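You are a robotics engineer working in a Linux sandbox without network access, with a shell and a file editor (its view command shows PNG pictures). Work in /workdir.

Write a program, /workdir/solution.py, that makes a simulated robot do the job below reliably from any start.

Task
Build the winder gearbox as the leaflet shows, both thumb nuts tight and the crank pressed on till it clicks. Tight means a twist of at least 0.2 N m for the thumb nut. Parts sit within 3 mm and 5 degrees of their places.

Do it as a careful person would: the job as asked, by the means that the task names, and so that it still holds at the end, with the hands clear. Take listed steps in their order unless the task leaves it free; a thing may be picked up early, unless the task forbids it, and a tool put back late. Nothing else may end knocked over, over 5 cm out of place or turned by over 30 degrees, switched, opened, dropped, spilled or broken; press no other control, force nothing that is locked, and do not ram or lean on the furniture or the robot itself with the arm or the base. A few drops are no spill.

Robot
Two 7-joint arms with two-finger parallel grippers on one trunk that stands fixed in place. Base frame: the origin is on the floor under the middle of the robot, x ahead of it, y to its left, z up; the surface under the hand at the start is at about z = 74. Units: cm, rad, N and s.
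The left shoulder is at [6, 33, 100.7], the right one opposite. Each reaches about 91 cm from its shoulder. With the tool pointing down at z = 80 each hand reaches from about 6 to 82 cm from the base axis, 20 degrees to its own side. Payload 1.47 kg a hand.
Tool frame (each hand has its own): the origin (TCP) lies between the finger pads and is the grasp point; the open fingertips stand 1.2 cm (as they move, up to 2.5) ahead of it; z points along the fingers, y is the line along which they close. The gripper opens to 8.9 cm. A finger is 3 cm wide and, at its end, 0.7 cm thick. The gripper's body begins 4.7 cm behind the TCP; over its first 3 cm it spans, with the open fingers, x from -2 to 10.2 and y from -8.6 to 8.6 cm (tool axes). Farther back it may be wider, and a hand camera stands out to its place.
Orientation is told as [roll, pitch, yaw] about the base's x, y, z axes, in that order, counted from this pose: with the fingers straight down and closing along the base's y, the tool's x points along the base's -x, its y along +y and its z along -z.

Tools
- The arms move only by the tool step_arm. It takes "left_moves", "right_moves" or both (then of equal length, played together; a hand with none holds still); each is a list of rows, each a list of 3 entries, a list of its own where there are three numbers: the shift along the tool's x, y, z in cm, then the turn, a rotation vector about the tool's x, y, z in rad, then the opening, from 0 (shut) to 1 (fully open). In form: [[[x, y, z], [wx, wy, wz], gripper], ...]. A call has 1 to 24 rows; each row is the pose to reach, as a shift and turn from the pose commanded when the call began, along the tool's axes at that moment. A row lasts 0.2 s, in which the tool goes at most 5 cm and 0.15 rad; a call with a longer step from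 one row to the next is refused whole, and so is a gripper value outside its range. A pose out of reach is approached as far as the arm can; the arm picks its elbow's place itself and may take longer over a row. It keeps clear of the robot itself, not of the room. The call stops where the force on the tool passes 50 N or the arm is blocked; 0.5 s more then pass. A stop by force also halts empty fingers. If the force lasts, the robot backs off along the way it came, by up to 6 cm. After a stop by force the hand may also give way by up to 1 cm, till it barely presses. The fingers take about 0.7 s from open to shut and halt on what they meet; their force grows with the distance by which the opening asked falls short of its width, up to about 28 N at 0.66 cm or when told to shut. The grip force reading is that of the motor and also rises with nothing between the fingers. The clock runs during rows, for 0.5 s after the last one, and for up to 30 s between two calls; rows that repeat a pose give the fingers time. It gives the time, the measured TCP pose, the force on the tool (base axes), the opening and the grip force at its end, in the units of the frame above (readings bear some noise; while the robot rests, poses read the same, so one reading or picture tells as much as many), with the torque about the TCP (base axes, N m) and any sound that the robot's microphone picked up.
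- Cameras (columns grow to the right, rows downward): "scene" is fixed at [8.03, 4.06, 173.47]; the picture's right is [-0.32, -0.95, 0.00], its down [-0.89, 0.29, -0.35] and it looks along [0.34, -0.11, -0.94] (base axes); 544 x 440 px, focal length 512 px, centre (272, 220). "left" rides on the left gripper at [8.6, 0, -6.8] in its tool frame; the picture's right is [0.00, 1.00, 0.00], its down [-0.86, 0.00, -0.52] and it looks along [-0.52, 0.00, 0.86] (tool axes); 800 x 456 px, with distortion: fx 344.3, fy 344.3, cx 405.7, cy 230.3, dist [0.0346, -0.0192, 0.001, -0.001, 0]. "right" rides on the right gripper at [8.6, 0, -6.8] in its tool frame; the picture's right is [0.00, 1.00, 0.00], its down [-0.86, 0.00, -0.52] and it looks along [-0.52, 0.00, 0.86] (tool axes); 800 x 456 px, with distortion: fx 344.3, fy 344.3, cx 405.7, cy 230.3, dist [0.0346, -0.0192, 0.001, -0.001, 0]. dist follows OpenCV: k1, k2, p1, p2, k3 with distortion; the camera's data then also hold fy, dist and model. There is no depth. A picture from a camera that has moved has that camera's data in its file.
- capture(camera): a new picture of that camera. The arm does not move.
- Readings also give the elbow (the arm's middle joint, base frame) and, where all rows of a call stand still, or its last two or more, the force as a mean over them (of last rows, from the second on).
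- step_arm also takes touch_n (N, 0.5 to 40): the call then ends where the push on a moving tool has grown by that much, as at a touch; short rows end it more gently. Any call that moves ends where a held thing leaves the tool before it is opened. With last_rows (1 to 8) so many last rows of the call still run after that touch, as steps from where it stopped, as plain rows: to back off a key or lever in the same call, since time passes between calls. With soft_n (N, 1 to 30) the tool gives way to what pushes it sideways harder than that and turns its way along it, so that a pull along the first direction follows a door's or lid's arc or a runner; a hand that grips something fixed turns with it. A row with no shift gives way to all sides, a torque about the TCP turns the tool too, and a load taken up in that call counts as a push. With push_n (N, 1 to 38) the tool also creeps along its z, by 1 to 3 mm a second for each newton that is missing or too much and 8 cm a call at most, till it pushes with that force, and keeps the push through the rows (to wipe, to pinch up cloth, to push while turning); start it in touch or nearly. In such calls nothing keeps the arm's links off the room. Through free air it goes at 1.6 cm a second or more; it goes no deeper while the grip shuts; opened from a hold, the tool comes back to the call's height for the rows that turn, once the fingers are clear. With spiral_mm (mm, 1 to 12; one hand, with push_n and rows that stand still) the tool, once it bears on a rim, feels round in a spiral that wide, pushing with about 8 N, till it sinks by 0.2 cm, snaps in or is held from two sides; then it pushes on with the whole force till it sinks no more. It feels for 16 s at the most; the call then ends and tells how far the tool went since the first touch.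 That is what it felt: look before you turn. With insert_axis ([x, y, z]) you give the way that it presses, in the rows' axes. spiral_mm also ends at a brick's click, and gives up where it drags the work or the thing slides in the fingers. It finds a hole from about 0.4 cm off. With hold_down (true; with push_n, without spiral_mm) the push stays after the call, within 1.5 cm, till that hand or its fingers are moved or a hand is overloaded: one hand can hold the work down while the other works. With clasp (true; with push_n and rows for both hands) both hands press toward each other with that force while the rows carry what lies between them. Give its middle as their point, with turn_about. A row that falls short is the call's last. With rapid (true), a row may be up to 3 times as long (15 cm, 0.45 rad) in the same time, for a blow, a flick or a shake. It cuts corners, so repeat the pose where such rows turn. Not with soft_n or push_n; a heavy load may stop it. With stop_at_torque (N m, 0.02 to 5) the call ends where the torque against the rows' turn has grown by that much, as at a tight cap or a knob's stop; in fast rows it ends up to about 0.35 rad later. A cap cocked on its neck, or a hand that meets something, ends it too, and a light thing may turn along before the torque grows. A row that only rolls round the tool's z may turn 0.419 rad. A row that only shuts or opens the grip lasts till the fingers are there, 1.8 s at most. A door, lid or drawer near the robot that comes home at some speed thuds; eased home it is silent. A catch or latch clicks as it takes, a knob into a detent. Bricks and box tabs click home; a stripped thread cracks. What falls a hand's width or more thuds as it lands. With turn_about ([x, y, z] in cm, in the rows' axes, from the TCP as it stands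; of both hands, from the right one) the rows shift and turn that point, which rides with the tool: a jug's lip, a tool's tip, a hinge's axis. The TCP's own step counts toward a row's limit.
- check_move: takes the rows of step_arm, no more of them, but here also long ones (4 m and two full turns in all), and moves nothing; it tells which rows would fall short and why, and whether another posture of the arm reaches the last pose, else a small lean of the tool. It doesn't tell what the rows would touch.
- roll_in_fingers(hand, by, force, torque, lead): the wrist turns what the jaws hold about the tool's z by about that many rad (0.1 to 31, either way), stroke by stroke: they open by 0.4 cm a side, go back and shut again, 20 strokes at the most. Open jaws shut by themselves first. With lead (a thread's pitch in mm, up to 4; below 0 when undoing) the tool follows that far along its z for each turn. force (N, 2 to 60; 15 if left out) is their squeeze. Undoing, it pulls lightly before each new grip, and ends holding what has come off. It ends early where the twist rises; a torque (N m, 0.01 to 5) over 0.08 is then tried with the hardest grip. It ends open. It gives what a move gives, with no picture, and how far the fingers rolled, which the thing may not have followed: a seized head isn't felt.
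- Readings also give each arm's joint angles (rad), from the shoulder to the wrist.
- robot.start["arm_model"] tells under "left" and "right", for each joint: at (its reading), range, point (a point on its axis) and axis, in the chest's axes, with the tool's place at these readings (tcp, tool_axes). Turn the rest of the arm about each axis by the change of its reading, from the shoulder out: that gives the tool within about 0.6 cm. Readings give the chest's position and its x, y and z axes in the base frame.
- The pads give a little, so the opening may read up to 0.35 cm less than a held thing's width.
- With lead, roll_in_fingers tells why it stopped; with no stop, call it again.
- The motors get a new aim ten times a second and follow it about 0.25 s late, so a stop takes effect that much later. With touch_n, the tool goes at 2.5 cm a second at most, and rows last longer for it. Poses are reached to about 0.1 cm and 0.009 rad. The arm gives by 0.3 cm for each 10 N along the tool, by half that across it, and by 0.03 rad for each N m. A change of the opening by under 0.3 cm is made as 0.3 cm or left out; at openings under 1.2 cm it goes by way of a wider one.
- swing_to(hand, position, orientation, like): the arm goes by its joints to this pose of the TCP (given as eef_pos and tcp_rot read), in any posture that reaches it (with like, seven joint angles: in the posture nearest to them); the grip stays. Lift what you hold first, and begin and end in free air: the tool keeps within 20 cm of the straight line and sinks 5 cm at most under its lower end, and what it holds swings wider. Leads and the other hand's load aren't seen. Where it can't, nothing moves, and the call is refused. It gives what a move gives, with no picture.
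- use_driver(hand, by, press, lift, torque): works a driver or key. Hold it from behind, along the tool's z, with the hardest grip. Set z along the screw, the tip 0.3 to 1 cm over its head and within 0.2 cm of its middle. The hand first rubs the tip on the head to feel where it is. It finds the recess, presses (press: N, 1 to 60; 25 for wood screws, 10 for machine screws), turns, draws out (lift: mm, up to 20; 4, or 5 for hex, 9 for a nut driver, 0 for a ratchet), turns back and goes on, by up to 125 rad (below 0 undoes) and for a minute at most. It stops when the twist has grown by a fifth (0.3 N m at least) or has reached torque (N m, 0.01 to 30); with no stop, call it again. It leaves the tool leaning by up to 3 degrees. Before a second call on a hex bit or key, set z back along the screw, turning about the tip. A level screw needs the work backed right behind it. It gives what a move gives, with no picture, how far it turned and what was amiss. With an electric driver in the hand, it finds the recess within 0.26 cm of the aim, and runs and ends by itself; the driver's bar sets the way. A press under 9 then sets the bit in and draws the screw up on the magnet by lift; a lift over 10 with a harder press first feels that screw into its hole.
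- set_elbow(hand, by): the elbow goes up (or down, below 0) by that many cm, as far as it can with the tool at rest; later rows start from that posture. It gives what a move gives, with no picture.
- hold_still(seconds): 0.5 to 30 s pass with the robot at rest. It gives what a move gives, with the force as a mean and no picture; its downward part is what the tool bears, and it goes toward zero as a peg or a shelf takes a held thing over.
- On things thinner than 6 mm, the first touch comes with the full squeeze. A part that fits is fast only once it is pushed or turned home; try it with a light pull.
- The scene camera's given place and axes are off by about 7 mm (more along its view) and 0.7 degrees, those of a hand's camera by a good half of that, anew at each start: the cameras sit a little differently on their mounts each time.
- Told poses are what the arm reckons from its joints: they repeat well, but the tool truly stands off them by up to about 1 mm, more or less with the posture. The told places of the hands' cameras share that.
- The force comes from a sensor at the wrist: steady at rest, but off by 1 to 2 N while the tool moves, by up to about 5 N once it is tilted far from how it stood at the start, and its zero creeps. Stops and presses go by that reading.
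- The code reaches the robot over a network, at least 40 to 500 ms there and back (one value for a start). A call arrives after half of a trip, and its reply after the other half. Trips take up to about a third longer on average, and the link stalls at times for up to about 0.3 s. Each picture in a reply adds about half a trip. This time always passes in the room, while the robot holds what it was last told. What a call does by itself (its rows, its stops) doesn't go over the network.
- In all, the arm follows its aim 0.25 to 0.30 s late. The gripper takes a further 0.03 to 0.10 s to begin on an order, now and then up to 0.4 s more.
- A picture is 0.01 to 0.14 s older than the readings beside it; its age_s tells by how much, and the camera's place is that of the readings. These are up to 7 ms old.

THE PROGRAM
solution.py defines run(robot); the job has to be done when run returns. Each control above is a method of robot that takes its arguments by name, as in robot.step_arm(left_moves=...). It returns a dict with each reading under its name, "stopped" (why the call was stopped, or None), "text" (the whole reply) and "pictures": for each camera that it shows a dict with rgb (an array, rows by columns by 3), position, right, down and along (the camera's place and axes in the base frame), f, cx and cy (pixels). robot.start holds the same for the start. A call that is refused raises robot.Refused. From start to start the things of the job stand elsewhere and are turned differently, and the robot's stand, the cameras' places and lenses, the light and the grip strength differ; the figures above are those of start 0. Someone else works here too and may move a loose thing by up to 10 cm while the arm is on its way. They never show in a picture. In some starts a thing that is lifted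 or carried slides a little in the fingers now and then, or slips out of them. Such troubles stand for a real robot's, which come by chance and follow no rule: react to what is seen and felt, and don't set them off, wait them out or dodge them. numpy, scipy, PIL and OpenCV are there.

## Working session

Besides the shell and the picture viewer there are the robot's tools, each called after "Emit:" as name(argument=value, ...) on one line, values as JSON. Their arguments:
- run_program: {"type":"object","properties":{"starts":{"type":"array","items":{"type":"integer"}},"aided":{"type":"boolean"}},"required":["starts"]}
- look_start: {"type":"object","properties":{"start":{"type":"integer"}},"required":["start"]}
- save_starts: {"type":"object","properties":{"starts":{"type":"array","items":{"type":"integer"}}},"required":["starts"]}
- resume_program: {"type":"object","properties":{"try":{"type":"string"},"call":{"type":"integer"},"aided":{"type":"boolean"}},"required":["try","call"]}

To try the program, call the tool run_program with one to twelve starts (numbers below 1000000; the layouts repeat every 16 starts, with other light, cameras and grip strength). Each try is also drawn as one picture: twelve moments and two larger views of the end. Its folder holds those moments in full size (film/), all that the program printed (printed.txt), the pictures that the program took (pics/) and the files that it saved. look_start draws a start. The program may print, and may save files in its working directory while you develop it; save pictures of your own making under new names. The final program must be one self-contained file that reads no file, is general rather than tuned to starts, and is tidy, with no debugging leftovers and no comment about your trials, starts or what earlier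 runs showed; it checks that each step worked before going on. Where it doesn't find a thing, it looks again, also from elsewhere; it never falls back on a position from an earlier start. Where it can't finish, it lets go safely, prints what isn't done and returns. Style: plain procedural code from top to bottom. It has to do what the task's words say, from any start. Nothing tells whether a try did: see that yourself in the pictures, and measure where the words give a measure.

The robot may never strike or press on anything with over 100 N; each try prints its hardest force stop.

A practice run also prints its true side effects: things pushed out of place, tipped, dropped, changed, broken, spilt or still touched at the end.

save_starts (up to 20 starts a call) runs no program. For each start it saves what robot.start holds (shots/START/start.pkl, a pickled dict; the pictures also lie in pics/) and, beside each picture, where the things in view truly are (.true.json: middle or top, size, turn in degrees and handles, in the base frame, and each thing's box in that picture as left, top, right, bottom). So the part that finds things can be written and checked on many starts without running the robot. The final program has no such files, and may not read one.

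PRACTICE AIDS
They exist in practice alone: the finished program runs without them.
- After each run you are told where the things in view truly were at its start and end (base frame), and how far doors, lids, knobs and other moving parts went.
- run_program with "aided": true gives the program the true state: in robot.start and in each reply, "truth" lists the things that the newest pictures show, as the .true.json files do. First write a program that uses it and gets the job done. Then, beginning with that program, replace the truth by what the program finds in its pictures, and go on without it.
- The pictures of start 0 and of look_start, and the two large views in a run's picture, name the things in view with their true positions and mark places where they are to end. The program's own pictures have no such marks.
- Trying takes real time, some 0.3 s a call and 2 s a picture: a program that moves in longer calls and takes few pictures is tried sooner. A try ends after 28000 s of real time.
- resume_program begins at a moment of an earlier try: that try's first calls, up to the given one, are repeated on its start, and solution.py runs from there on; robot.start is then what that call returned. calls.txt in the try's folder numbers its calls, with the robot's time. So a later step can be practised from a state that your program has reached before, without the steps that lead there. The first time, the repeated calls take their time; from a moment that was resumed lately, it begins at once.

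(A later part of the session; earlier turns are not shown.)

```bash
cd /workdir && cat src/40_arm.py src/45_room.py src/50_moves.py
```

```text
# ---------------------------------------------------------------------------------------------
# The arms' kinematics. Postures come in batches: one row of seven joint angles each.
# ---------------------------------------------------------------------------------------------

HANDS = ("left", "right")
OTHER = {"left": "right", "right": "left"}
SIDE = {"left": 1.0, "right": -1.0}
state = {}


def load_arms(start):
    state["arms"] = {}
    for hand in HANDS:
        told, chest = start["arm_model"][hand], np.array(start["chest position"])
        axes = np.array([unit(a) for a in told["axis"]])
        state["arms"][hand] = {
            "at": np.array(told["at"]), "range": np.array(told["range"]).T, "axes": axes,
            "points": np.array(told["point"]) + chest, "skews": np.array([np.cross(np.eye(3), a) for a in axes]),
            "tool": frame(told["tcp"] + chest, Rotation.from_matrix(np.array(told["tool_axes"]).T).as_matrix())}


def shoulder(hand):
    return state["arms"][hand]["points"][0]


def forward(hand, postures):
    """The joints' axes and points, and the tool's pose, for each posture."""
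    arm = state["arms"][hand]
    change = np.atleast_2d(postures) - arm["at"]
    R, t = np.tile(np.eye(3), (len(change), 1, 1)), np.zeros((len(change), 3))
    axes, points = [], []
    for axis, point, K, angle in zip(arm["axes"], arm["points"], arm["skews"], change.T[:, :, None, None]):
        axes.append(R @ axis)
        points.append(R @ point + t)
        R = R @ (np.eye(3) + np.sin(angle) * K + (1 - np.cos(angle)) * (K @ K))
        t = points[-1] - R @ point
    tools = np.tile(np.eye(4), (len(change), 1, 1))
    tools[:, :3, :3], tools[:, :3, 3] = R @ arm["tool"][:3, :3], R @ arm["tool"][:3, 3] + t
    return np.stack(axes, 1), np.stack(points, 1), tools


def solve(hand, goals, postures, swivels=None, rounds=25):
    """Postures near the given ones that reach the goals, and which of them do. A swivel is the slope
    of the elbow's axis: 0 with the elbow upright, above 0 with the elbow leaning to the right."""
    low, high = state["arms"][hand]["range"]
    goals, q = np.reshape(goals, (-1, 4, 4)), np.array(np.atleast_2d(postures), float)
    for _ in range(rounds):
        axes, points, tools = forward(hand, q)
        twist = Rotation.from_matrix(goals[:, :3, :3] @ tools[:, :3, :3].transpose(0, 2, 1)).as_rotvec()
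        miss = np.c_[(goals[:, :3, 3] - tools[:, :3, 3]) / 30, twist]
        J = np.concatenate([np.cross(axes, tools[:, None, :3, 3] - points) / 30, axes], 2)
        if swivels is not None:
            miss = np.c_[miss, swivels - axes[:, 3, 2]]
            J = np.concatenate([J, np.cross(axes, axes[:, 3:4])[:, :, 2:] * (np.arange(7) < 3)[:, None]], 2)
        if np.abs(miss).max() < 1e-4:
            break
        step = (J @ np.linalg.solve(J.transpose(0, 2, 1) @ J + 1e-3 * np.eye(J.shape[2]), miss[:, :, None]))[:, :, 0]
        q += step / np.maximum(np.abs(step).max(1, keepdims=True) / 0.4, 1)
        q[:, 3] = np.maximum(q[:, 3], 0.3)
    q[:, 6] = wrap(q[:, 6])
    inside = ((q > low + 0.08) & (q < high - 0.08)).all(1) & (q[:, 3] > 0.62)
    return q, inside & (np.abs(miss).max(1) < 2e-3)


def follow(hand, postures, goals):
    """The postures in which the arm arrives when its tool goes straight to the goals, its joints moving least."""
    starts, goals = forward(hand, postures)[2], np.reshape(goals, (-1, 4, 4))
    twists = Rotation.from_matrix(goals[:, :3, :3] @ starts[:, :3, :3].transpose(0, 2, 1)).as_rotvec()
    for share in np.arange(1, 6) / 5:
        between = starts + share * (goals - starts)
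        between[:, :3, :3] = Rotation.from_rotvec(share * twists).as_matrix() @ starts[:, :3, :3]
        postures, reached = solve(hand, between, postures, None, 6)
    return postures, reached


def postures_for(hand, goals, swivels):
    """Elbow-up postures for the goals, and which of the goals can be reached."""
    goals = np.reshape(goals, (-1, 4, 4))
    arm = goals[:, :3, 3] - 17 * goals[:, :3, 2] - shoulder(hand)
    way = np.arctan2(arm[:, 1], arm[:, 0])
    far = np.clip((np.hypot(arm[:, 0], arm[:, 1]) - 40) / 30, -0.6, 1)
    upright = np.einsum("nij,nj->ni", np.array([turn_between(-z, UP) for z in goals[:, :3, 2]]), goals[:, :3, 0])
    spin = wrap(np.arctan2(upright[:, 1], upright[:, 0]) - way)
    guess = np.c_[-SIDE[hand] * way, 0.1 + 0.8 * far, 0 * way, 2.3 - 1.2 * far, 0 * way, 0.9 + 0 * way, SIDE[hand] * spin]
    q, _ = solve(hand, goals, guess, np.zeros(len(goals)), 12)
    return solve(hand, goals, q, np.broadcast_to(swivels, len(goals)))
# ---------------------------------------------------------------------------------------------
# The room as a map of heights, and what of the robot would touch it
# ---------------------------------------------------------------------------------------------

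MAP_CORNER, MAP_CELL, MAP_SIZE = np.array([5.0, -75.0]), 0.25, (440, 560)
MAP_X, MAP_Y = np.meshgrid(*[MAP_CORNER[k] + MAP_CELL * np.arange(MAP_SIZE[k]) for k in (0, 1)], indexing="ij")


def cells(points):
    index = np.round((points[..., :2] - MAP_CORNER) / MAP_CELL).astype(int)
    return np.clip(index[..., 0], 0, MAP_SIZE[0] - 1), np.clip(index[..., 1], 0, MAP_SIZE[1] - 1)


def footprint(points):
    hull = cv2.convexHull(np.round((points[:, :2] - MAP_CORNER) / MAP_CELL * 16)[:, ::-1].astype(np.int32))
    return cv2.fillConvexPoly(np.zeros(MAP_SIZE, np.uint8), hull, 1, cv2.LINE_8, 4)


def widened(image, by):
    size = 2 * int(round(by / MAP_CELL)) + 1
    return cv2.dilate(image, cv2.getStructuringElement(cv2.MORPH_ELLIPSE if by < 2.5 else cv2.MORPH_RECT, (size, size)))


def room_without(*left_out, clutter=True):
    """The heights of all that stands on the table, but for the parts given."""
    heights = np.maximum(state["tall"], state["clutter"] * clutter).astype(np.float32)
    shapes = [(part["pose"], BULK[part["kind"]]) for part in state["parts"]
              if part["pose"] is not None and not any(part is p for p in left_out)]
    if "base" in state:
        shapes.append((state["base"], [SOLE, BLOCK] + STUDS))
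    for T, pieces in shapes:
        for piece in pieces:
            points = apply(T, piece)
            heights = np.maximum(heights, footprint(points) * np.float32(points[:, 2].max()))
    return {0: heights}


def heights_at(room, points, margin):
    if margin not in room:
        room[margin] = widened(room[0], margin)
    return room[margin][cells(points)]


def gripper_points(width):
    """Points on the gripper's skin in the tool frame."""
    points = []
    for number, (low, high) in enumerate(gripper_boxes(width)):
        counts = np.ceil((high - low) / (0.75 if number in (0, 5) else 1.7)).astype(int) + 1
        grid = np.stack(np.meshgrid(*[np.linspace(*span) for span in zip(low, high, counts)]), -1).reshape(-1, 3)
        points.append(grid[(np.isclose(grid, low) | np.isclose(grid, high)).any(1)])
    return np.vstack(points)


def tools_clear(room, tools, points, margin, gap=0.12):
    """Which tool poses keep these points of the tool frame off the table, the wall and all things."""
    placed = points @ tools[:, :3, :3].transpose(0, 2, 1) + tools[:, None, :3, 3]
    floor = np.maximum(heights_at(room, placed, margin) + margin - 0.2, TABLE_Z + gap)
    return ((placed[..., 2] > floor) & (placed[..., 1] > state["wall"] + 1.0 + margin)).all(1)


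def arm_balls(hand, postures):
    """Balls that hold the arm from its elbow to its flange and, the last three, the gripper; and their radii."""
    axes, points, tools = forward(hand, postures)
    elbow, wrist, flange = points[:, 3], points[:, 5], points[:, 6]
    out, forearm = SIDE[hand] * axes[:, 3], -SIDE[hand] * axes[:, 4]
    balls = [elbow, elbow + 9 * out, wrist - 26 * forearm + 6 * out, wrist - 18 * forearm, wrist - 9 * forearm,
             wrist, wrist + 6.5 * SIDE[hand] * axes[:, 5], flange - 7 * tools[:, :3, 2], flange]
    balls += [tools[:, :3] @ point for point in ([0, 0, -9, 1], [8.8, 0, -8.3, 1], [0, 0, -1.5, 1])]
    return np.stack(balls, 1), np.array([6.5, 5.5, 5.5, 5.5, 5.5, 5.0, 4.8, 5.0, 4.5, 6.5, 3.0, 5.0])


def arm_clearance(room, hand, postures, other=None):
    """How far each posture keeps the arm from the room and from the other arm, parked or in the posture given."""
    balls, radii = arm_balls(hand, postures)
    others = arm_balls(OTHER[hand], state["parked"][OTHER[hand]] if other is None else other)[0]
    apart = (np.linalg.norm(balls[:, :, None] - others[:, None], axis=3) - radii).min(2)
    free = np.minimum(balls[..., 2] - np.maximum(heights_at(room, balls, 5.0), TABLE_Z), balls[..., 1] - state["wall"])
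    return np.minimum((apart - radii).min(1), (free - radii)[:, :-3].min(1))


def gap_to_wall(hand, postures):
    balls, radii = arm_balls(hand, postures)
    return (balls[..., 1] - radii)[:, :-3].min(1) - state["wall"]


def gap_to_gripper(points, width):
    """The least distance of points of the tool frame from the gripper."""
    low, high = gripper_boxes(width).transpose(1, 0, 2)
    points = np.reshape(points, (-1, 1, 3))
    return np.linalg.norm(np.maximum(np.maximum(low - points, points - high), 0), axis=2).min()
# ---------------------------------------------------------------------------------------------
# Moving
# ---------------------------------------------------------------------------------------------

OPEN = 8.9
SWIVELS = {"left": (0.0, 0.2, -0.2, 0.4, -0.4), "right": (-0.1, -0.25, -0.4, -0.55, 0.1, 0.3)}
PARKED = {"left": frame((33, 40, 104), tool_axes(-np.pi / 2)), "right": frame((33, -33, 104), tool_axes(np.pi / 2))}


class Trouble(Exception):
    """A step did not work; another attempt may."""


class Refusal(Trouble):
    """The robot would not make a move."""


def call(control, hand, aim, /, **arguments):
    """Runs a control that moves one hand and keeps track of its commanded pose, which is known more
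    finely than its joints read. Returns why the call stopped, if it did."""
    try:
        state["now"] = getattr(state["robot"], control)(**arguments)
    except state["robot"].Refused as refusal:
        raise Refusal(f"{control} was refused: {refusal}")
    stopped, before = state["now"]["stopped"], state["aim"][hand]
    state["heard"] += "".join(line for line in state["now"]["text"].splitlines() if line.startswith("heard"))
    if stopped and "touch_n" in arguments:
        way = aim[:3, 3] - before[:3, 3]
        share = (tool(hand)[:3, 3] - before[:3, 3]) @ way / max(way @ way, 1e-6)
        aim = frame(before[:3, 3] + share * way, before[:3, :3] @ turn(share * rotvec_of(before[:3, :3].T @ aim[:3, :3])))
    elif "push_n" in arguments:
        aim = backed(aim, (aim[:3, 3] - tool(hand)[:3, 3]) @ aim[:3, 2])
    known = not stopped or "touch_n" in arguments
    state["aim"][hand] = aim if known and np.linalg.norm(aim[:3, 3] - tool(hand)[:3, 3]) < 0.8 else tool(hand)
    for holder in [h for h in state["held"] if opening(h) < 0.5]:
        part = state["held"].pop(holder)["part"]
        lose(part, tool(holder)[:3, 3])
        raise Trouble(f"the {part['kind']} has slipped out of the fingers")
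    if stopped and "blocked" in stopped:
        raise Trouble(f"the {hand} arm was blocked")
    return stopped


def reading(hand, name):
    return np.array(state["now"][f"{hand}_{name}"], float)


def tool(hand):
    return frame(reading(hand, "eef_pos"), Rotation.from_euler("xyz", reading(hand, "tcp_rot")).as_matrix() @ FINGERS_DOWN)


def joints(hand):
    return reading(hand, "joint angles")


def opening(hand):
    return float(reading(hand, "grip_width"))


def backed(T, by):
    return shifted(T, -by * T[:3, 2])


def play(hand, poses, **guards):
    """One row for each pose. Returns why it stopped, if it did."""
    now, then = gap_to_wall(hand, [joints(hand), follow(hand, joints(hand), poses[-1])[0][0]])
    if then < min(0.3, now - 0.2):
        raise Refusal(f"the {hand} arm would touch the wall")
    grip = float(np.clip((state["asked"][hand] + 0.05) / 8.95, 0, 1)) if state["asked"][hand] else 0.0
    steps = [inverse(state["aim"][hand]) @ T for T in poses]
    rows = [[T[:3, 3].tolist(), rotvec_of(T[:3, :3]).tolist(), grip] for T in steps]
    return call("step_arm", hand, poses[-1], **{hand + "_moves": rows}, **guards)


def rest(hand, rows=1, **guards):
    return play(hand, [state["aim"][hand]] * rows, **guards)


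def set_fingers(hand, width):
    state["asked"][hand] = width
    rest(hand)


def glide(hand, goal, pace=3.0, **guards):
    """Goes straight to a pose, by about pace cm a row. Returns why it stopped, if it did."""
    start = state["aim"][hand]
    way = inverse(start) @ goal
    shift, twist = way[:3, 3], rotvec_of(way[:3, :3])
    count = int(np.clip(np.ceil(max(np.linalg.norm(shift) / pace, np.linalg.norm(twist) / 0.1)), 1, 24))
    stopped = play(hand, [start @ frame(shift * k / count, turn(twist * k / count)) for k in range(1, count + 1)], **guards)
    if not stopped and np.linalg.norm((tool(hand) - goal)[:2, 3]) > 0.8:
        raise Trouble(f"the {hand} hand fell short of its goal")
    return stopped


def rise(hand, by):
    glide(hand, shifted(state["aim"][hand], UP * by), 2.0)


def pick_postures(room, hand, goals):
    """For each goal a posture that keeps the arm clear, and which goals have one."""
    goals = np.reshape(goals, (-1, 4, 4))
    postures, best = np.zeros((len(goals), 7)), np.full(len(goals), 0.8)
    wanted = np.linalg.norm(goals[:, :3, 3] - 17 * goals[:, :3, 2] - shoulder(hand), axis=1) < 78
    for swivel in SWIVELS[hand]:
        todo = np.flatnonzero(wanted & (best < 4.5))
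        if len(todo):
            others, reached = postures_for(hand, goals[todo], swivel)
            clearance = arm_clearance(room, hand, others)
            better = reached & (clearance > best[todo] + 0.5)
            postures[todo[better]], best[todo[better]] = others[better], clearance[better]
    return postures, best > 1.0


def way_clear(room, hand, start, end, points, clearance):
    postures = np.linspace(start, end, 30)
    tools = forward(hand, postures)[2]
    away = np.linalg.norm(tools[:, None, :3, 3] - tools[[0, -1], :3, 3], axis=2).min(1)
    return (arm_clearance(room, hand, postures, joints(OTHER[hand])).min() > clearance
            and tools_clear(room, tools[away > 0.7], points, 0.25).all()
            and tools_clear(room, tools[away > 4], points, 1.5, 1.5).all())


def plan_route(room, hand, start, end, points):
    """The postures to swing through: the end alone, or one or two higher ones before it."""
    clearance = min(1.0, arm_clearance(room, hand, [start, end], joints(OTHER[hand])).min() - 0.05)
    if way_clear(room, hand, start, end, points, clearance):
        return [end]
    seeds = np.repeat(np.linspace(start, end, 3), 3, 0)
    axes, _, tools = forward(hand, seeds)
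    goals = [shifted(T, rise * (UP + 0.4 * unit(([40, 10 * SIDE[hand], 0] - T[:3, 3]) * [1, 1, 0])))
             for T, rise in zip(tools, (4, 10, 18) * 3)]
    stops = [start, end] + [np.array([0.45, 0.15, 0, 1.55, 0, 1.45, q[6]]) for q in (start, end)]
    for swivels in (axes[:, 3, 2], axes[:, 3, 2] + 0.3 * SIDE[hand]):
        postures, reached = solve(hand, goals, seeds, swivels)
        stops += list(postures[reached])
    between = range(2, len(stops))
    routes = [(0, a, 1) for a in between] + [(0, a, b, 1) for a in between for b in between if a != b]
    legs = {}
    for route in sorted(routes, key=lambda r: (np.linalg.norm(np.diff([stops[k] for k in r], axis=0), axis=1) + 0.7).sum()):
        for a, b in zip(route, route[1:]):
            if (a, b) not in legs:
                legs[a, b] = way_clear(room, hand, stops[a], stops[b], points, clearance)
            if not legs[a, b]:
                break
        else:
            return [stops[k] for k in route[1:]]
    raise Trouble(f"the {hand} hand has no clear way")


def swing(hand, goal, posture, halvings=3):
    """Goes by the joints to a pose; by halves where the way is long or is refused."""
    start = joints(hand)
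    if np.abs(posture - start).max() < 2.8:
        angles = Rotation.from_matrix(goal[:3, :3] @ FINGERS_DOWN).as_euler("xyz")
        try:
            stopped = call("swing_to", hand, goal, hand=hand, position=goal[:3, 3].tolist(), orientation=angles.tolist(),
                           like=posture.tolist())
        except Refusal:
            if halvings == 0:
                raise
        else:
            if stopped:
                raise Trouble(f"the {hand} hand was stopped on its way")
            return
    middle = (start + posture) / 2
    swing(hand, forward(hand, middle)[2][0], middle, max(halvings - 1, 0))
    swing(hand, goal, posture, max(halvings - 1, 0))


def load_of(hand):
    """Points of what the hand holds, in the tool frame."""
    held = state["held"].get(hand)
    return apply(held["pose"], body_of(held["part"]["kind"])[::3]) if held else np.zeros((0, 3))


def travel(hand, goal, posture=None):
    """Swings the hand to a pose by a way that is clear."""
    room = room_without()
    if posture is None:
        postures, found = pick_postures(room, hand, goal)
        if not found[0]:
            raise Trouble(f"the {hand} hand cannot reach its goal")
        posture = postures[0]
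    route = plan_route(room, hand, joints(hand), posture, np.vstack([gripper_points(opening(hand)), load_of(hand)]))
    for posture, T in zip(route, list(forward(hand, route)[2][:-1]) + [goal]):
        swing(hand, T, posture)


def park(hand):
    if np.linalg.norm(tool(hand)[:3, 3] - PARKED[hand][:3, 3]) > 3:
        travel(hand, PARKED[hand], state["parked"][hand])


def look(hand):
    """A picture by the hand's camera, whose told place also gives the tool's pose more finely than its reading."""
    picture = state["robot"].capture(camera=hand)["pictures"][hand]
    view = make_view(picture, state["correction"][hand], state["balance"][hand], tool(hand), opening(hand))
    state["mounts"][hand].append(inverse(tool(hand)) @ view["told"])
    view["tool"] = view["told"] @ inverse(mean_pose(state["mounts"][hand]))
    return view
```

```bash
cd /workdir && cat src/55_survey.py src/60_fetching.py
```

```text
# ---------------------------------------------------------------------------------------------
# Looking over the table
# ---------------------------------------------------------------------------------------------

COUNTS = {"plate": 1, "double gear": 1, "crank gear": 1, "crank": 1, "spool pinion": 1,
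          "bearing": 6, "thumb nut": 2, "spacer": 2}
LEAST_SCORES = {"bearing": 0.48, "thumb nut": 0.62, "spacer": 0.65}
LOOKOUTS = {"right": [(48, -33, np.pi / 2), (33, -12, -0.1), (35, -15, -np.pi / 2), (58, -15, -np.pi / 2)],
            "left": [(42, 42, -np.pi / 2), (62, 30, -np.pi / 2), (33, 12, 0.1), (42, 8, np.pi / 2)]}
CLOSER_LOOKS = [(66, -33), (40, -38), (33, -15), (60, -10), (82, -35), (35, 15), (55, 12), (45, 35), (68, 25), (82, 18)]


def tour(hand):
    """Pictures of the table from high up."""
    views = []
    park(OTHER[hand])
    for x, y, yaw in LOOKOUTS[hand]:
        travel(hand, frame((x, y, 104), tool_axes(yaw)))
        views.append(look(hand))
    return views


def look_around(hand, point, count, distance=13.0, spread=0.0):
    """Pictures of a point from poses that are as unlike one another as the arm can manage."""
    outward = cross(unit((point - shoulder(hand)) * [1, 1, 0]), UP)
    leans = [0 * UP] + [turn(UP * way) @ outward * size for size in (0.35, 0.65) for way in (0, 1.2, -1.2)]
    goals = np.array([frame(point, tool_axes(yaw, lean)) @ frame((0, aside, -distance - 8 * np.linalg.norm(lean)))
                      for lean in leans for yaw in np.pi / 2 + np.arange(8) * np.pi / 4 for aside in (-spread, spread)])
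    room = room_without()
    goals = goals[tools_clear(room, goals, gripper_points(opening(hand)), 2.0, 10.0)]
    postures, found = pick_postures(room, hand, goals)
    goals, postures, chosen, views = goals[found], postures[found], [0], []
    if len(goals) == 0:
        return views
    while len(chosen) < min(count, len(goals)):
        likeness = np.einsum("nij,mij->nm", goals[:, :3, :3], goals[chosen, :3, :3]).max(1)
        likeness += 0.02 * (-1) ** len(chosen) * np.einsum("ni,ni->n", goals[:, :3, 1], goals[:, :3, 3] - point)
        chosen.append(np.argmin(likeness + 4 * goals[:, 2, 2] * (len(chosen) == 1)))
    park(OTHER[hand])
    for k in sorted(chosen, key=lambda k: postures[k, 6] * np.sign(-joints(hand)[6])):
        travel(hand, goals[k], postures[k])
        views.append(look(hand))
    return views


def map_room(views):
    """Where the table is bare and where the wall runs. Large things at the back are leaflets that lean back."""
    ground = np.stack([MAP_X, MAP_Y, np.full(MAP_SIZE, TABLE_Z)], -1)
    bare = np.zeros(MAP_SIZE, np.uint8)
    for view in views:
        pixels = project(view, ground)
        bare |= (in_picture(view, pixels) & ((ground - view["pose"][:3, 3]) @ view["pose"][:3, 2] > 1)
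                 & (sample(widened(hidden_mask(view), 2.0), pixels) == 0)
                 & (sample(cv2.blur(colour_map(view, "green"), (3, 3)), pixels) > 0.6))
    _, labels, stats, _ = cv2.connectedComponentsWithStats(cv2.morphologyEx(bare, cv2.MORPH_OPEN, np.ones((5, 5))))
    bare = labels == 1 + np.argmax(stats[1:, cv2.CC_STAT_AREA])
    edge = np.percentile(MAP_Y[0, bare[bare.sum(1) > 80].argmax(1)], 30)
    front = np.percentile(MAP_X[bare[:, bare.sum(0) > 40].argmax(0), 0], 30)
    table = (MAP_Y > edge) & (MAP_X > front)
    covered = (table & ~bare & (MAP_X > front + 33)).astype(np.uint8)
    sheets, wide = [cv2.morphologyEx(covered, cv2.MORPH_OPEN, np.ones((size, size))) for size in (57, 13)]
    for _ in range(20):
        sheets = cv2.dilate(sheets, np.ones((3, 3))) & wide
    behind = np.cumsum(np.maximum.accumulate(sheets, 0), 0) * MAP_CELL
    tall = np.where(behind > 0, TABLE_Z + np.minimum(1.0 + 1.6 * behind, 28), 0).astype(np.float32)
    state.update(wall=edge - 1.5, bare=bare, table=table, tall=tall)


def on_base(places):
    return (np.abs(apply(inverse(state["base"]), places))[..., :2] < [11.3, 4.8]).all(-1)


def may_be_at(kind, guesses):
    """Those of the poses in which a loose part not yet known may be."""
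    middles = guesses[:, :3] @ np.append(inner_points(kind).mean(0), 1)
    free = state["table"][cells(middles)] & (state["tall"][cells(middles)] == 0) & (np.abs(middles[:, :2]) < [96, 64]).all(1)
    for part in state["parts"]:
        if part["pose"] is not None and part["kind"] != "plate":
            free &= np.linalg.norm(middles - middle_of(part["kind"], part["pose"]), axis=1) > 1.5
    return guesses[free]


def lost_parts():
    held = [h["part"] for h in state["held"].values()]
    return [p for p in state["parts"] if p["pose"] is None and not any(p is h for h in held)]


def loose_parts(kind):
    return [p for p in state["parts"] if p["kind"] == kind and p["pose"] is not None and not p["placed"]]


def candidates(views, kind, count, strays):
    """Where the views show a part of this kind on the table and, with strays, on or against other things."""
    known = [(p["pose"], BULK[p["kind"]]) for p in state["parts"] if p["placed"]] + [(state["base"], [SOLE, BLOCK] + STUDS)]
    masked = [dict(view, maps=dict(view["maps"], fingers=hidden_mask(view, known))) for view in views]
    guesses = may_be_at(kind, table_guesses(masked, kind))
    found = best_fits(masked, kind, guesses[~on_base(guesses[:, :3, 3])], count + 6)
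    if strays:
        found += [(score - 0.06, T) for score, T in best_fits(views, kind, may_be_at(kind, stray_guesses(views, kind)), 4)]
    if strays and kind == "spacer":
        found += [(score - 0.13, T) for score, T in best_fits(views, kind, may_be_at(kind, spacer_guesses(views, state["base"])), 3)]
    denials = [place for denied, place in state["denied"] if denied == kind]
    found = [(score - 0.08 * sum(np.linalg.norm(middle_of(kind, T) - place) < 1.5 for place in denials), T) for score, T in found]
    return sorted(found, key=lambda fit: -fit[0])


def list_parts(views, strays=False):
    """Gives a pose to each lost part that the views show."""
    for kind in COUNTS:
        missing = [p for p in lost_parts() if p["kind"] == kind]
        if missing and views:
            for score, T in candidates(views, kind, len(missing), strays):
                if missing and score > LEAST_SCORES.get(kind, 0.55) and len(may_be_at(kind, T[None])):
                    missing.pop(0)["pose"] = T


def map_clutter():
    """All else that covers the table is taken to be low things, which the fingers should avoid."""
    other = (state["table"] & ~state["bare"]).astype(np.uint8)
    shapes = [apply(p["pose"], body_of(p["kind"])) for p in state["parts"] if p["pose"] is not None]
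    for points in shapes + [apply(state["base"], SOLE)]:
        other[widened(footprint(points), 1.0) > 0] = 0
    state["clutter"] = cv2.morphologyEx(other, cv2.MORPH_OPEN, np.ones((5, 5))) * np.float32(TABLE_Z + 2.1)


def look_closer(wanting):
    for x, y in CLOSER_LOOKS:
        if wanting():
            list_parts(look_around("left" if y > 0 else "right", np.array([x, y, TABLE_Z]), 3, 20.0), strays=True)


def survey():
    views = {hand: tour(hand) for hand in ("right", "left")}
    for hand in HANDS:
        state["balance"][hand] = white_balance(views[hand])
        for view in views[hand]:
            view["rgb"] *= np.float32(state["balance"][hand])
    map_room(views["left"] + views["right"])
    bases = [T for T in map(spot_base, views["left"] + views["right"]) if T is not None]
    for hand, x, y in [("left", 48, 5), ("right", 48, -15), ("right", 66, -15), ("right", 35, -15), ("left", 62, 15)]:
        if not bases:
            bases = [T for T in map(spot_base, look_around(hand, np.array([x, y, TABLE_Z]), 2, 22)) if T is not None]
    if not bases:
        raise Trouble("the base is not to be seen")
    state["base"] = bases[0]
    for hand in HANDS:
        for distance in (14, 17, 21):
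            views[hand] += look_around(hand, apply(state["base"], [0, DOT_SIDE / 2, BLOCK_TOP]), 4, distance, 6.0)
            found = calibrate(views[hand])
            if found:
                break
        else:
            raise Trouble(f"the {hand} camera does not find the base")
        state["correction"][hand], state["base by"][hand] = found
        for view in views[hand]:
            view.update(pose=view["told"] @ state["correction"][hand], maps={})
    state["base"] = state["base by"]["right"]
    map_room(views["left"] + views["right"])
    list_parts(views["left"] + views["right"])
    list_parts(views["left"] + views["right"], strays=True)
    look_closer(lost_parts)
    map_clutter()


def lose(part, place):
    part.update({"pose": None, "last seen": place, "searches": 0})


def deny(part):
    """Gives up a part's supposed pose, and trusts a later sighting of it in the same place less."""
    place = middle_of(part["kind"], part["pose"])
    state["denied"].append((part["kind"], place))
    lose(part, place)


def review(view):
    """Forgets the places of loose parts that this view shows to be bare table."""
    for part in state["parts"]:
        if part["pose"] is not None and not part["placed"]:
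            points = apply(part["pose"], inner_points(part["kind"]))
            pixels, depth = project(view, points), (points - view["pose"][:3, 3]) @ view["pose"][:3, 2]
            if depth.min() > 3 and (in_picture(view, pixels) * sample(colour_map(view, "green"), pixels[None])[0]).mean() > 0.6:
                lose(part, points.mean(0))


def search(kind):
    """Looks for lost parts where they were last seen and, if none of this kind is at hand, all over the table."""
    for part in lost_parts():
        if "last seen" in part and (part["searches"] == 0 or part["kind"] == kind):
            point, views = np.append(part["last seen"][:2], TABLE_Z), []
            hands = sorted(HANDS, key=lambda h: np.linalg.norm(point - shoulder(h)))
            part["searches"] += 1
            for hand, distance in zip(hands + hands[:1], np.roll([19.0, 23.0, 13.0], part["searches"] - 1)):
                if part["pose"] is None:
                    views += look_around(hand, point, 3, distance)
                    list_parts(views, strays=True)
    if not loose_parts(kind):
        views = tour("right") + tour("left")
        for view in views:
            review(view)
        list_parts(views, strays=True)
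        look_closer(lambda: not loose_parts(kind))


def begin(robot):
    nothing = np.zeros(MAP_SIZE, np.float32)
    state.update({"robot": robot, "now": robot.start, "tall": nothing, "clutter": nothing, "base by": {}, "held": {}, "heard": "",
                  "parts": [{"kind": kind, "pose": None, "placed": False, "tried": []}
                            for kind in COUNTS for _ in range(COUNTS[kind])],
                  "denied": [], "asked": dict.fromkeys(HANDS, OPEN), "balance": dict.fromkeys(HANDS, 1.0),
                  "correction": dict.fromkeys(HANDS, np.eye(4)), "mounts": {hand: [] for hand in HANDS}})
    load_arms(robot.start)
    state["aim"] = {hand: tool(hand) for hand in HANDS}
    state["parked"] = {hand: postures_for(hand, PARKED[hand], SWIVELS[hand][0])[0][0] for hand in HANDS}
    balls, radii = arm_balls("right", joints("right"))
    state["wall"] = min(-50.0, (balls[0, :, 1] - radii).min() - 0.5, tool("right")[1, 3] - 12)
# ---------------------------------------------------------------------------------------------
# Taking a part, and getting it upright into a hand that can fit it
# ---------------------------------------------------------------------------------------------

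# From above: the part's width between the fingers, and the fingertips' height over its underside.
TOP_GRIPS = {"bearing": (2.6, 0.24), "thumb nut": (2.7, 0.3), "spacer": (1.6, 2.0), "spool pinion": (1.4, 3.2),
             "double gear": (0.97, 4.7), "crank gear": (0.97, 4.9), "plate": (4.4, 0.15), "crank": (2.0, 0.5)}
# A part that lies: the point between the fingers, its width there, and whether they close along its axis.
# But for the discs, the first grip of each leaves room for the other hand to take it from above.
SIDE_GRIPS = {"spacer": [((0, 0, 0.2), 1.6, False), ((0, 0, 2.0), 1.6, False), ((0, 0, 3.8), 1.6, False), ((0, 0, 2.0), 4.0, True)],
              "spool pinion": [((0, 0, 1.1), 2.7, False), ((0, 0, 3.9), 1.4, False)],
              "double gear": [((0, 0, 1.7), 5.15, False)], "crank gear": [((0, 0, 2.95), 5.15, False)],
              "crank": [((4.2, 0, 3.9), 1.46, False), ((0, 0, 0.99), 1.98, True), ((4.2, 0, 2.92), 3.36, True),
                        ((0, 0, -0.4), 2.0, False)],
              "bearing": [((0, 0, 0.4), 2.6, False)], "thumb nut": [((0, 0, 0.6), 2.7, False)], "plate": []}
PLAY, RELEASE, HOVER, MEETING_BACK, CARRY_Z = 1.3, 0.8, 11.0, 10.0, TABLE_Z + 8.5
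# What follows a grip and what that detour costs, and the cost of a grip that was tried in vain.
SEQUELS, TRIED = {"fit": 0, "hand over": 0, "put down": 12}, 14


def top_grip(kind, spin, pitch=0.0):
    """The tool's pose in the part's frame: turned by spin about its axis, and pitched about the closing line."""
    width, tips = TOP_GRIPS[kind]
    aside = np.clip(2.6 * pitch, -0.9, 0.9) if kind in DISCS else 0.5 * (kind == "crank")
    dip = (1.5 - abs(aside)) * np.sin(abs(pitch))
    rise = tips + 0.5 * dip if kind in GEARS else max(tips, 0.15 + dip)
    return frame(rise * UP, tool_axes(spin) @ turn([0, pitch, 0])) @ frame((aside, 0, -fingertip(width)))


def make_grip(tool_pose, width, point, sequel, lays=(np.eye(3),), sideways=False, spare=0.55):
    """A way to hold a part: the tool's pose, the part's width and its point between the fingers, what may follow
    at best, how the part may be turned when it is set down, and how far above the point the pads still find hold."""
    return {"tool": tool_pose, "width": width, "point": point, "sequel": sequel, "lays": lays, "sideways": sideways,
            "spare": spare, "play": PLAY}


def top_grips(kind, T):
    width, tips = TOP_GRIPS[kind]
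    spots = itertools.product((0, 3.5, -3.5, 7, -7), (0, np.pi)) if kind == "plate" else [(0, k * np.pi / 12) for k in range(24)]
    return [make_grip(T @ frame((x, 0, 0)) @ top_grip(kind, spin, pitch), width, (x, 0, tips), "put down" if x or pitch else "fit")
            for (x, spin), pitch in itertools.product(spots, (0, 0.15, -0.15, 0.3, -0.3, 0.45, -0.45, 0.6, -0.6, 0.8, -0.8))]


def side_grips(kind, T):
    """Grips on a part that lies. A disc that stands on edge is to be set down aslant, so that it falls flat."""
    floor, grips = max(apply(T, body_of(kind))[:, 2].min(), TABLE_Z), []
    lays = [turn(0.7 * unit(cross(T[:3, 2], UP))) @ T[:3, :3]] if kind in DISCS else [settled(kind, T)[:3, :3], T[:3, :3]]
    slants = [(0, 0)] + [(way * p, way * a) for p, a in ((0.25, 0), (0.5, 0), (0.5, 0.9), (0.75, 0.9)) for way in (1, -1)]
    for number, (point, width, endwise) in enumerate(SIDE_GRIPS[kind]):
        middle, spare = apply(T, point), 0.5 * endwise
        for (pitch, aside), half_turns in itertools.product(slants, (0, 1)):
            axes = tool_axes(heading(T[:3, 2]) + np.pi * (half_turns + endwise / 2)) @ turn([0, pitch, 0])
< truncated lines 269-337 >
...not in fitters:
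                    sequel = "put down"
                detour = SEQUELS[sequel] + sum(TRIED + 2 * (other == hand) for other, place, closing in part["tried"]
                                               if np.linalg.norm(place - point) < 1 and abs(closing @ goal[:3, 1]) > 0.9)
                tips = goal[:3, 3] + fingertip(width) * goal[:3, 2]
                cost = (detour + 2.0 * doubt + 5 * np.arccos(min(1, -goal[2, 2])) + 0.5 * abs(abs(posture[6]) - 1.5)
                        + 3 * (tips - point)[2] * (choices[k]["sideways"] or tight) + abs((tips - point) @ goal[:3, 0]) * tight
                        + 0.25 * np.abs(posture - joints(hand)).max() + 0.04 * np.linalg.norm(goal[:3, 3] - shoulder(hand)))
                options.setdefault((hand, k, tight), dict(choices[k], hand=hand, posture=posture, sequel=sequel, cost=cost, detour=detour))
    return sorted(options.values(), key=lambda option: option["cost"])


def carried_along(kind, grip, old, new):
    """The tool's pose for a grip that was planned on a part at pose old, with the part at pose new."""
    if grip["sideways"]:
        change = turn(UP * wrap(heading(new[:3, 2]) - heading(old[:3, 2])))
    elif kind in ("plate", "crank"):
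        change = new[:3, :3] @ old[:3, :3].T
    else:
        change = turn_between(old[:3, 2], new[:3, 2])
    was, is_now = apply(old, grip["point"]), apply(new, grip["point"])
    return shifted(turned(grip["tool"], change, was), is_now - was)


def check_place(part, views):
    """Makes sure that a loose part is where it was, and measures its pose anew."""
    kind = part["kind"]
    T, share = refine(views, kind, part["pose"], 0.4)
    found = share > 0.5 and refine(views[-1:], kind, T, 0.05)[1] > 0.45
    if not found:
        deny(part)
    review(views[-1])
    if not found:
        raise Trouble(f"the {kind} is not where it was")
    part["pose"] = T


def grasp(hand, part, T, grip, sure):
    """Shuts the fingers on a part at pose T and notes how it sits in them."""
    kind, width = part["kind"], grip["width"]
    set_fingers(hand, 0)
    found = opening(hand)
    if not -0.45 < found - width < 0.25:
        set_fingers(hand, min(OPEN, max(found, width) + grip["play"]))
        raise Trouble(f"the fingers met {found:.1f} cm where the {kind} has {width:.1f}")
    pose = inverse(mean_pose([state["aim"][hand], tool(hand)])) @ T
    point, endwise = apply(pose, grip["point"]), abs(pose[1, 2]) > 0.7
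    pose = turned(pose, turn_between(pose[:3, 2], unit(pose[:3, 2] * ([0, 1, 0] if endwise else [1, 0, 1]))), point)
    if kind == "plate":
        pose = turned(pose, turn_between(pose[:3, 0], unit(pose[:3, 0] * [1, 0, 1])), point)
    state["held"][hand] = dict(grip, part=part, pose=shifted(pose, [0, -point[1], 0]), width=found, sure=sure, tries=0)
    part.update(pose=None, tried=[])


def lift_clear(hand):
    """Raises what the hand holds above all that may stand on the table."""
    lowest = apply(state["aim"][hand], load_of(hand))[:, 2].min()
    if lowest < CARRY_Z:
        rise(hand, CARRY_Z - lowest)


def pick_up(part, grip):
    kind, planned, hand = part["kind"], part["pose"], grip["hand"]
    part["tried"].append((hand, apply(planned, grip["point"]), grip["tool"][:3, 1]))
    park(OTHER[hand])
    set_fingers(hand, grip["width"] + grip["play"])
    travel(hand, backed(grip["tool"], HOVER), grip["posture"])
    views = [look(hand)]
    check_place(part, views)
    near = min(fingertip(grip["width"]) - apply(inverse(grip["tool"]) @ planned, body_of(kind))[:, 2].min() + 1.5, HOVER - 2)
    if glide(hand, backed(carried_along(kind, grip, planned, part["pose"]), near)):
        raise Trouble(f"the hand was stopped above the {kind}")
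    views.append(look(hand))
    check_place(part, views)
    T = part["pose"]
    goal = carried_along(kind, grip, planned, T)
    glide(hand, backed(goal, near - 1.0))
    if glide(hand, goal, 0.25, touch_n=3.5):
        raise Trouble(f"the fingers met something at the {kind}")
    grasp(hand, part, T, grip, rests_flat(kind, T) and not grip["sideways"])
    lift_clear(hand)


def fit_in_view(view, kind, T, doubt, reaches, pivot, blockers=()):
    """Fits a part with the doubts along the tool's axes."""
    return fit_part([view], kind, T, doubt, reaches, view["tool"][:3, :3], pivot, blockers)


def see_held(hand, view):
    """Measures how the part sits in the fingers: as it was taken, unless the picture clearly shows otherwise."""
    held = state["held"][hand]
    kind, guess = held["part"]["kind"], view["tool"] @ held["pose"]
    pivot = apply(guess, held["point"])
    spin = 0.1 if kind in TEETH else 0.002
    twists = (spin, 0.03) if held["sideways"] else (0.002, spin)
    T, share = fit_in_view(view, kind, guess, (0.2, 0.1, 0.003, twists[0], 0.001, twists[1]), (5, 3, 2), pivot)
    loose = (0.5, 0.1, 0.5, twists[0], 0.15, twists[1])
    slid, fits = fit_in_view(view, kind, guess, loose, (14, 9, 5, 3, 2), pivot)
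    for down, pitch in [(d, p) for d in (0, 0.4, 0.9) for p in (0, 0.15, -0.15, 0.35, -0.35)]:
        if max(share, fits) < 0.7:
            start = shifted(turned(guess, turn(view["tool"][:3, 1] * pitch), pivot), -down * UP)
            slid, fits = max((slid, fits), fit_in_view(view, kind, start, loose, (7, 4, 2, 2), pivot), key=lambda fit: fit[1])
    moved = np.linalg.norm(apply(slid @ inverse(T), pivot) - pivot) > 0.3 or angle_between(slid[:3, 2], T[:3, 2]) > 0.06
    if fits > share + (-0.03 if fits > 0.7 and (moved or not held["sure"]) else 0.12):
        T, share = slid, fits
    if share < 0.4:
        raise Trouble(f"the {kind} does not sit in the fingers as it should")
    held["pose"] = inverse(view["tool"]) @ T


def lower(hand, z, pace=0.12, force=4):
    """Goes straight down to a height of the TCP, or till it touches. Returns how far it is still above."""
    glide(hand, shifted(state["aim"][hand], UP * (z - state["aim"][hand][2, 3])), pace, touch_n=force)
    return tool(hand)[2, 3] - z


def let_go(hand, T, by=PLAY):
    held = state["held"].pop(hand)
    held["part"]["pose"] = T
    set_fingers(hand, min(OPEN, opening(hand) + by))
    return held["part"]


def goal_for(hand, target, nominal):
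    """The tool's pose that puts the held part at the target, with the tool turned much as in nominal."""
    held = state["held"][hand]
    axes = turn_between(nominal[:3, :3] @ held["pose"][:3, 2], target[:3, 2]) @ nominal[:3, :3]
    if held["part"]["kind"] in ("plate", "crank"):
        off = np.arcsin(cross(axes @ held["pose"][:3, 0], target[:3, 0]) @ target[:3, 2])
        axes = turn(target[:3, 2] * off * np.sign(axes @ held["pose"][:3, 0] @ target[:3, 0])) @ axes
    return frame(target[:3, 3] - axes @ held["pose"][:3, 3], axes)


def free_spots(radius):
    """Places on the bare table with so much room around them, the handiest for both arms first."""
    free = (state["bare"] & (room_without()[0] == 0)).astype(np.uint8)
    room = cv2.distanceTransform(free, cv2.DIST_L2, 5)[::12, ::12] * MAP_CELL
    spots = np.stack([MAP_X, MAP_Y, np.full(MAP_SIZE, TABLE_Z)], -1)[::12, ::12][room > radius]
    cost = np.linalg.norm(spots - [42, 0, TABLE_Z], axis=1) - 3 * np.minimum(room[room > radius] - radius, 3)
    return spots[np.argsort(cost)]


def places_to_put(hand, fitters):
    """Free places for the held part, as (the detour that taking it from there would mean, its pose, the tool's pose
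    and the posture before it)."""
    held, room, offers = state["held"][hand], room_without(), []
    for axes in held["lays"]:
        body = body_of(held["part"]["kind"]) @ axes.T
        middle = np.append((body.min(0) + body.max(0))[:2] / 2, body[:, 2].min())
        fingers = apply(frame(-middle, axes) @ inverse(held["pose"]), gripper_points(held["width"]))
        middle[2] += min(0.0, fingers[:, 2].min() - 0.12)
        rests = np.array([frame(axes=turn(UP * spin)) @ frame(-middle, axes) for spin in np.arange(12) * np.pi / 6])
        for spot in free_spots(min(np.linalg.norm((body - middle)[:, :2], axis=1).max() + 2.0, 6.0))[:60]:
            targets = frame(spot) @ rests
            goals = targets @ inverse(held["pose"])
            good, postures = reachable(room, hand, goals, [held["width"] + PLAY], 0.5)
            good &= tools_clear(room, goals, load_of(hand), 1.0, -0.1)
            if good.any():
                k = np.argmin(np.abs(postures - joints(hand)).max(1) + 99 * ~good)
                options = grip_options(dict(held["part"], pose=settled(held["part"]["kind"], targets[k])), fitters)
                offers.append((options[0]["detour"] if options else 99, targets[k], goals[k], postures[k]))
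                if offers[-1][0] == 0 or not fitters or len(offers) == 12:
                    return offers
    return offers


def put_down(hand, fitters):
    """Sets the held part on a free place from which it can be taken better."""
    held, offers = state["held"][hand], places_to_put(hand, fitters)
    part, kind = held["part"], held["part"]["kind"]
    if not offers:
        raise Trouble(f"there is no free place for the {kind}")
    _, target, goal, posture = min(offers, key=lambda offer: offer[0])
    travel(hand, backed(goal, HOVER), posture)
    glide(hand, shifted(goal, 3 * UP))
    try:
        see_held(hand, look(hand))
    except Trouble:
        held["sure"] = False
    goal = goal_for(hand, target, goal)
    glide(hand, shifted(goal, 2 * UP))
    lower(hand, goal[2, 3] + 0.5, 0.3, 3)
    lower(hand, goal[2, 3] - 0.8, 0.07, 2)
    rest = settled(kind, target)
    let_go(hand, rest)
    if angle_between(rest[:3, 2], target[:3, 2]) > 0.3:
        lose(part, target[:3, 3])
    glide(hand, backed(state["aim"][hand], 2.5), 0.6)
    glide(hand, backed(state["aim"][hand], HOVER - 2.5))


def meetings(giver):
    """Ways in which the other hand can take the held part along its axis, as (the giver's pose and posture,
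    the taker's pose and its posture before it), the best first."""
    held, taker = state["held"][giver], OTHER[giver]
    kind = held["part"]["kind"]
    width, room, found = TOP_GRIPS[kind][0], room_without(), []
    grips = []
    for spin in [0.0] if kind == "crank" else heading(held["pose"][1, :2]) + np.pi / 2 + np.arange(4) * np.pi / 2:
        for grip in [backed(top_grip(kind, spin), by) for by in (0, 0.2, 0.4, 0.6)]:
            if min(gap_to_gripper(apply(held["pose"] @ backed(grip, by), gripper_points(width + wide)), held["width"] + more)
                   for by in (0, 1.5) for wide, more in ((PLAY, 0), (0, RELEASE))) > 0.15:
                grips.append(grip)
                break
    along = -held["pose"][:3, 2]
    middle, across = unit(UP + along), unit(along - UP)
    inner = np.array([middle, across, cross(middle, across)])
    poses = []
    for way, tip in [(w, t) for w in (0, 0.5, -0.5) for t in (0, 0.3, -0.3)]:
        side = level(SIDE[giver] * np.pi / 2 + way)
        outer = turn(tip * cross(UP, side)) @ np.array([-UP, side, cross(-UP, side)]).T
        poses += [frame((x, y, z), outer @ inner) for x in (34, 42, 50) for y in (-10, 0, 10) for z in (85, 89, 94)]
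    poses = np.array(poses)
    poses = poses[tools_clear(room, poses, np.vstack([gripper_points(held["width"] + PLAY), load_of(giver)]), 1.5, 2.0)]
    postures, good = pick_postures(room, giver, poses)
    poses, postures = poses[good], postures[good]
    for grip in grips:
        goals = poses @ held["pose"] @ grip
        good, before = reachable(room, taker, goals, [width + PLAY], 1.5, MEETING_BACK)
        good &= arm_clearance(room, taker, before, postures) > 0.5
        for k in np.flatnonzero(good):
            cost = (0.25 * poses[k, 2, 3] + np.abs(postures[k, 4:]).sum() / 3 + np.abs(before[k, 4:]).sum() / 3
                    + 3 * (heights_at(room, poses[k, :3, 3], 3.0) > 0))
            found.append((cost, poses[k], postures[k], goals[k], before[k]))
    return [meeting[1:] for meeting in sorted(found, key=lambda meeting: meeting[0])]


def hand_over(giver, fitters):
    """Gives a part that is held sideways to the other hand, which takes it along its axis."""
    held, taker = state["held"][giver], OTHER[giver]
    part, kind = held["part"], held["part"]["kind"]
    width, tips = TOP_GRIPS[kind]
    see_held(giver, look(giver))
    options = meetings(giver)
    if not options:
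        raise Trouble(f"the hands cannot meet over the {kind}")
    pose, posture, goal, before = options[0]
    grip = make_grip(goal, width, tips * UP, "fit" if taker in fitters else "put down")
    planned = pose @ held["pose"]
    park(taker)
    set_fingers(taker, width + PLAY)
    travel(giver, pose, posture)
    see_held(giver, look(giver))
    T = pose @ held["pose"]
    goal = carried_along(kind, grip, planned, T)
    travel(taker, backed(goal, MEETING_BACK), before)
    glide(taker, backed(goal, height_of(kind) - tips + 1.5))
    fingers = [(pose, box_corners(gripper_boxes(held["width"])[:11]))]
    T, share = fit_in_view(look(taker), kind, T, (0.3, 0.3, 0.1, 0.02, 0.02, 0.1 if kind in TEETH else 0.02), (8, 4, 2, 2),
                           apply(T, grip["point"]), fingers)
    if share < 0.4:
        raise Trouble(f"the {taker} camera does not find the {kind} in the other hand")
    goal = carried_along(kind, grip, planned, T)
    glide(taker, backed(goal, height_of(kind) - tips + 0.6))
    if glide(taker, goal, 0.2, touch_n=3.5) and np.linalg.norm(tool(taker)[:3, 3] - goal[:3, 3]) > 0.3:
        raise Trouble(f"the fingers met something at the {kind}")
    grasp(taker, part, T, grip, False)
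    let_go(giver, None, RELEASE)
    glide(giver, backed(state["aim"][giver], 9), 1.0)
    park(giver)


def take_one(kind, fitters):
    """Picks up a loose part of this kind: one that has strayed onto the base, else the handiest."""
    offers = []
    for part in sorted(loose_parts(kind), key=lambda p: np.linalg.norm(p["pose"][:3, 3] - state["base"][:3, 3])):
        offers += [(grip["detour"] - 30 * on_base(middle_of(kind, part["pose"])), part, grip) for grip in grip_options(part, fitters)[:1]]
        if offers and offers[-1][0] <= 0:
            break
    if not offers:
        for part in loose_parts(kind):
            deny(part)
        raise Trouble(f"no {kind} is to be had")
    pick_up(*min(offers, key=lambda offer: offer[0])[1:])


def fetch(kind, fitters):
    """Gets a part of this kind upright into one of the hands that can fit it, and returns that hand."""
    for _ in range(5):
        if not state["held"]:
            search(kind)
            take_one(kind, fitters)
        (hand, held), = state["held"].items()
        held["tries"] += 1
        if held["sequel"] == "fit" and held["tries"] <= 3:
            return hand
        if held["sequel"] == "hand over" and held["tries"] <= 2:
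            hand_over(hand, fitters)
        else:
            put_down(hand, fitters)
    raise Trouble(f"the {kind} could not be got upright into a hand")
```

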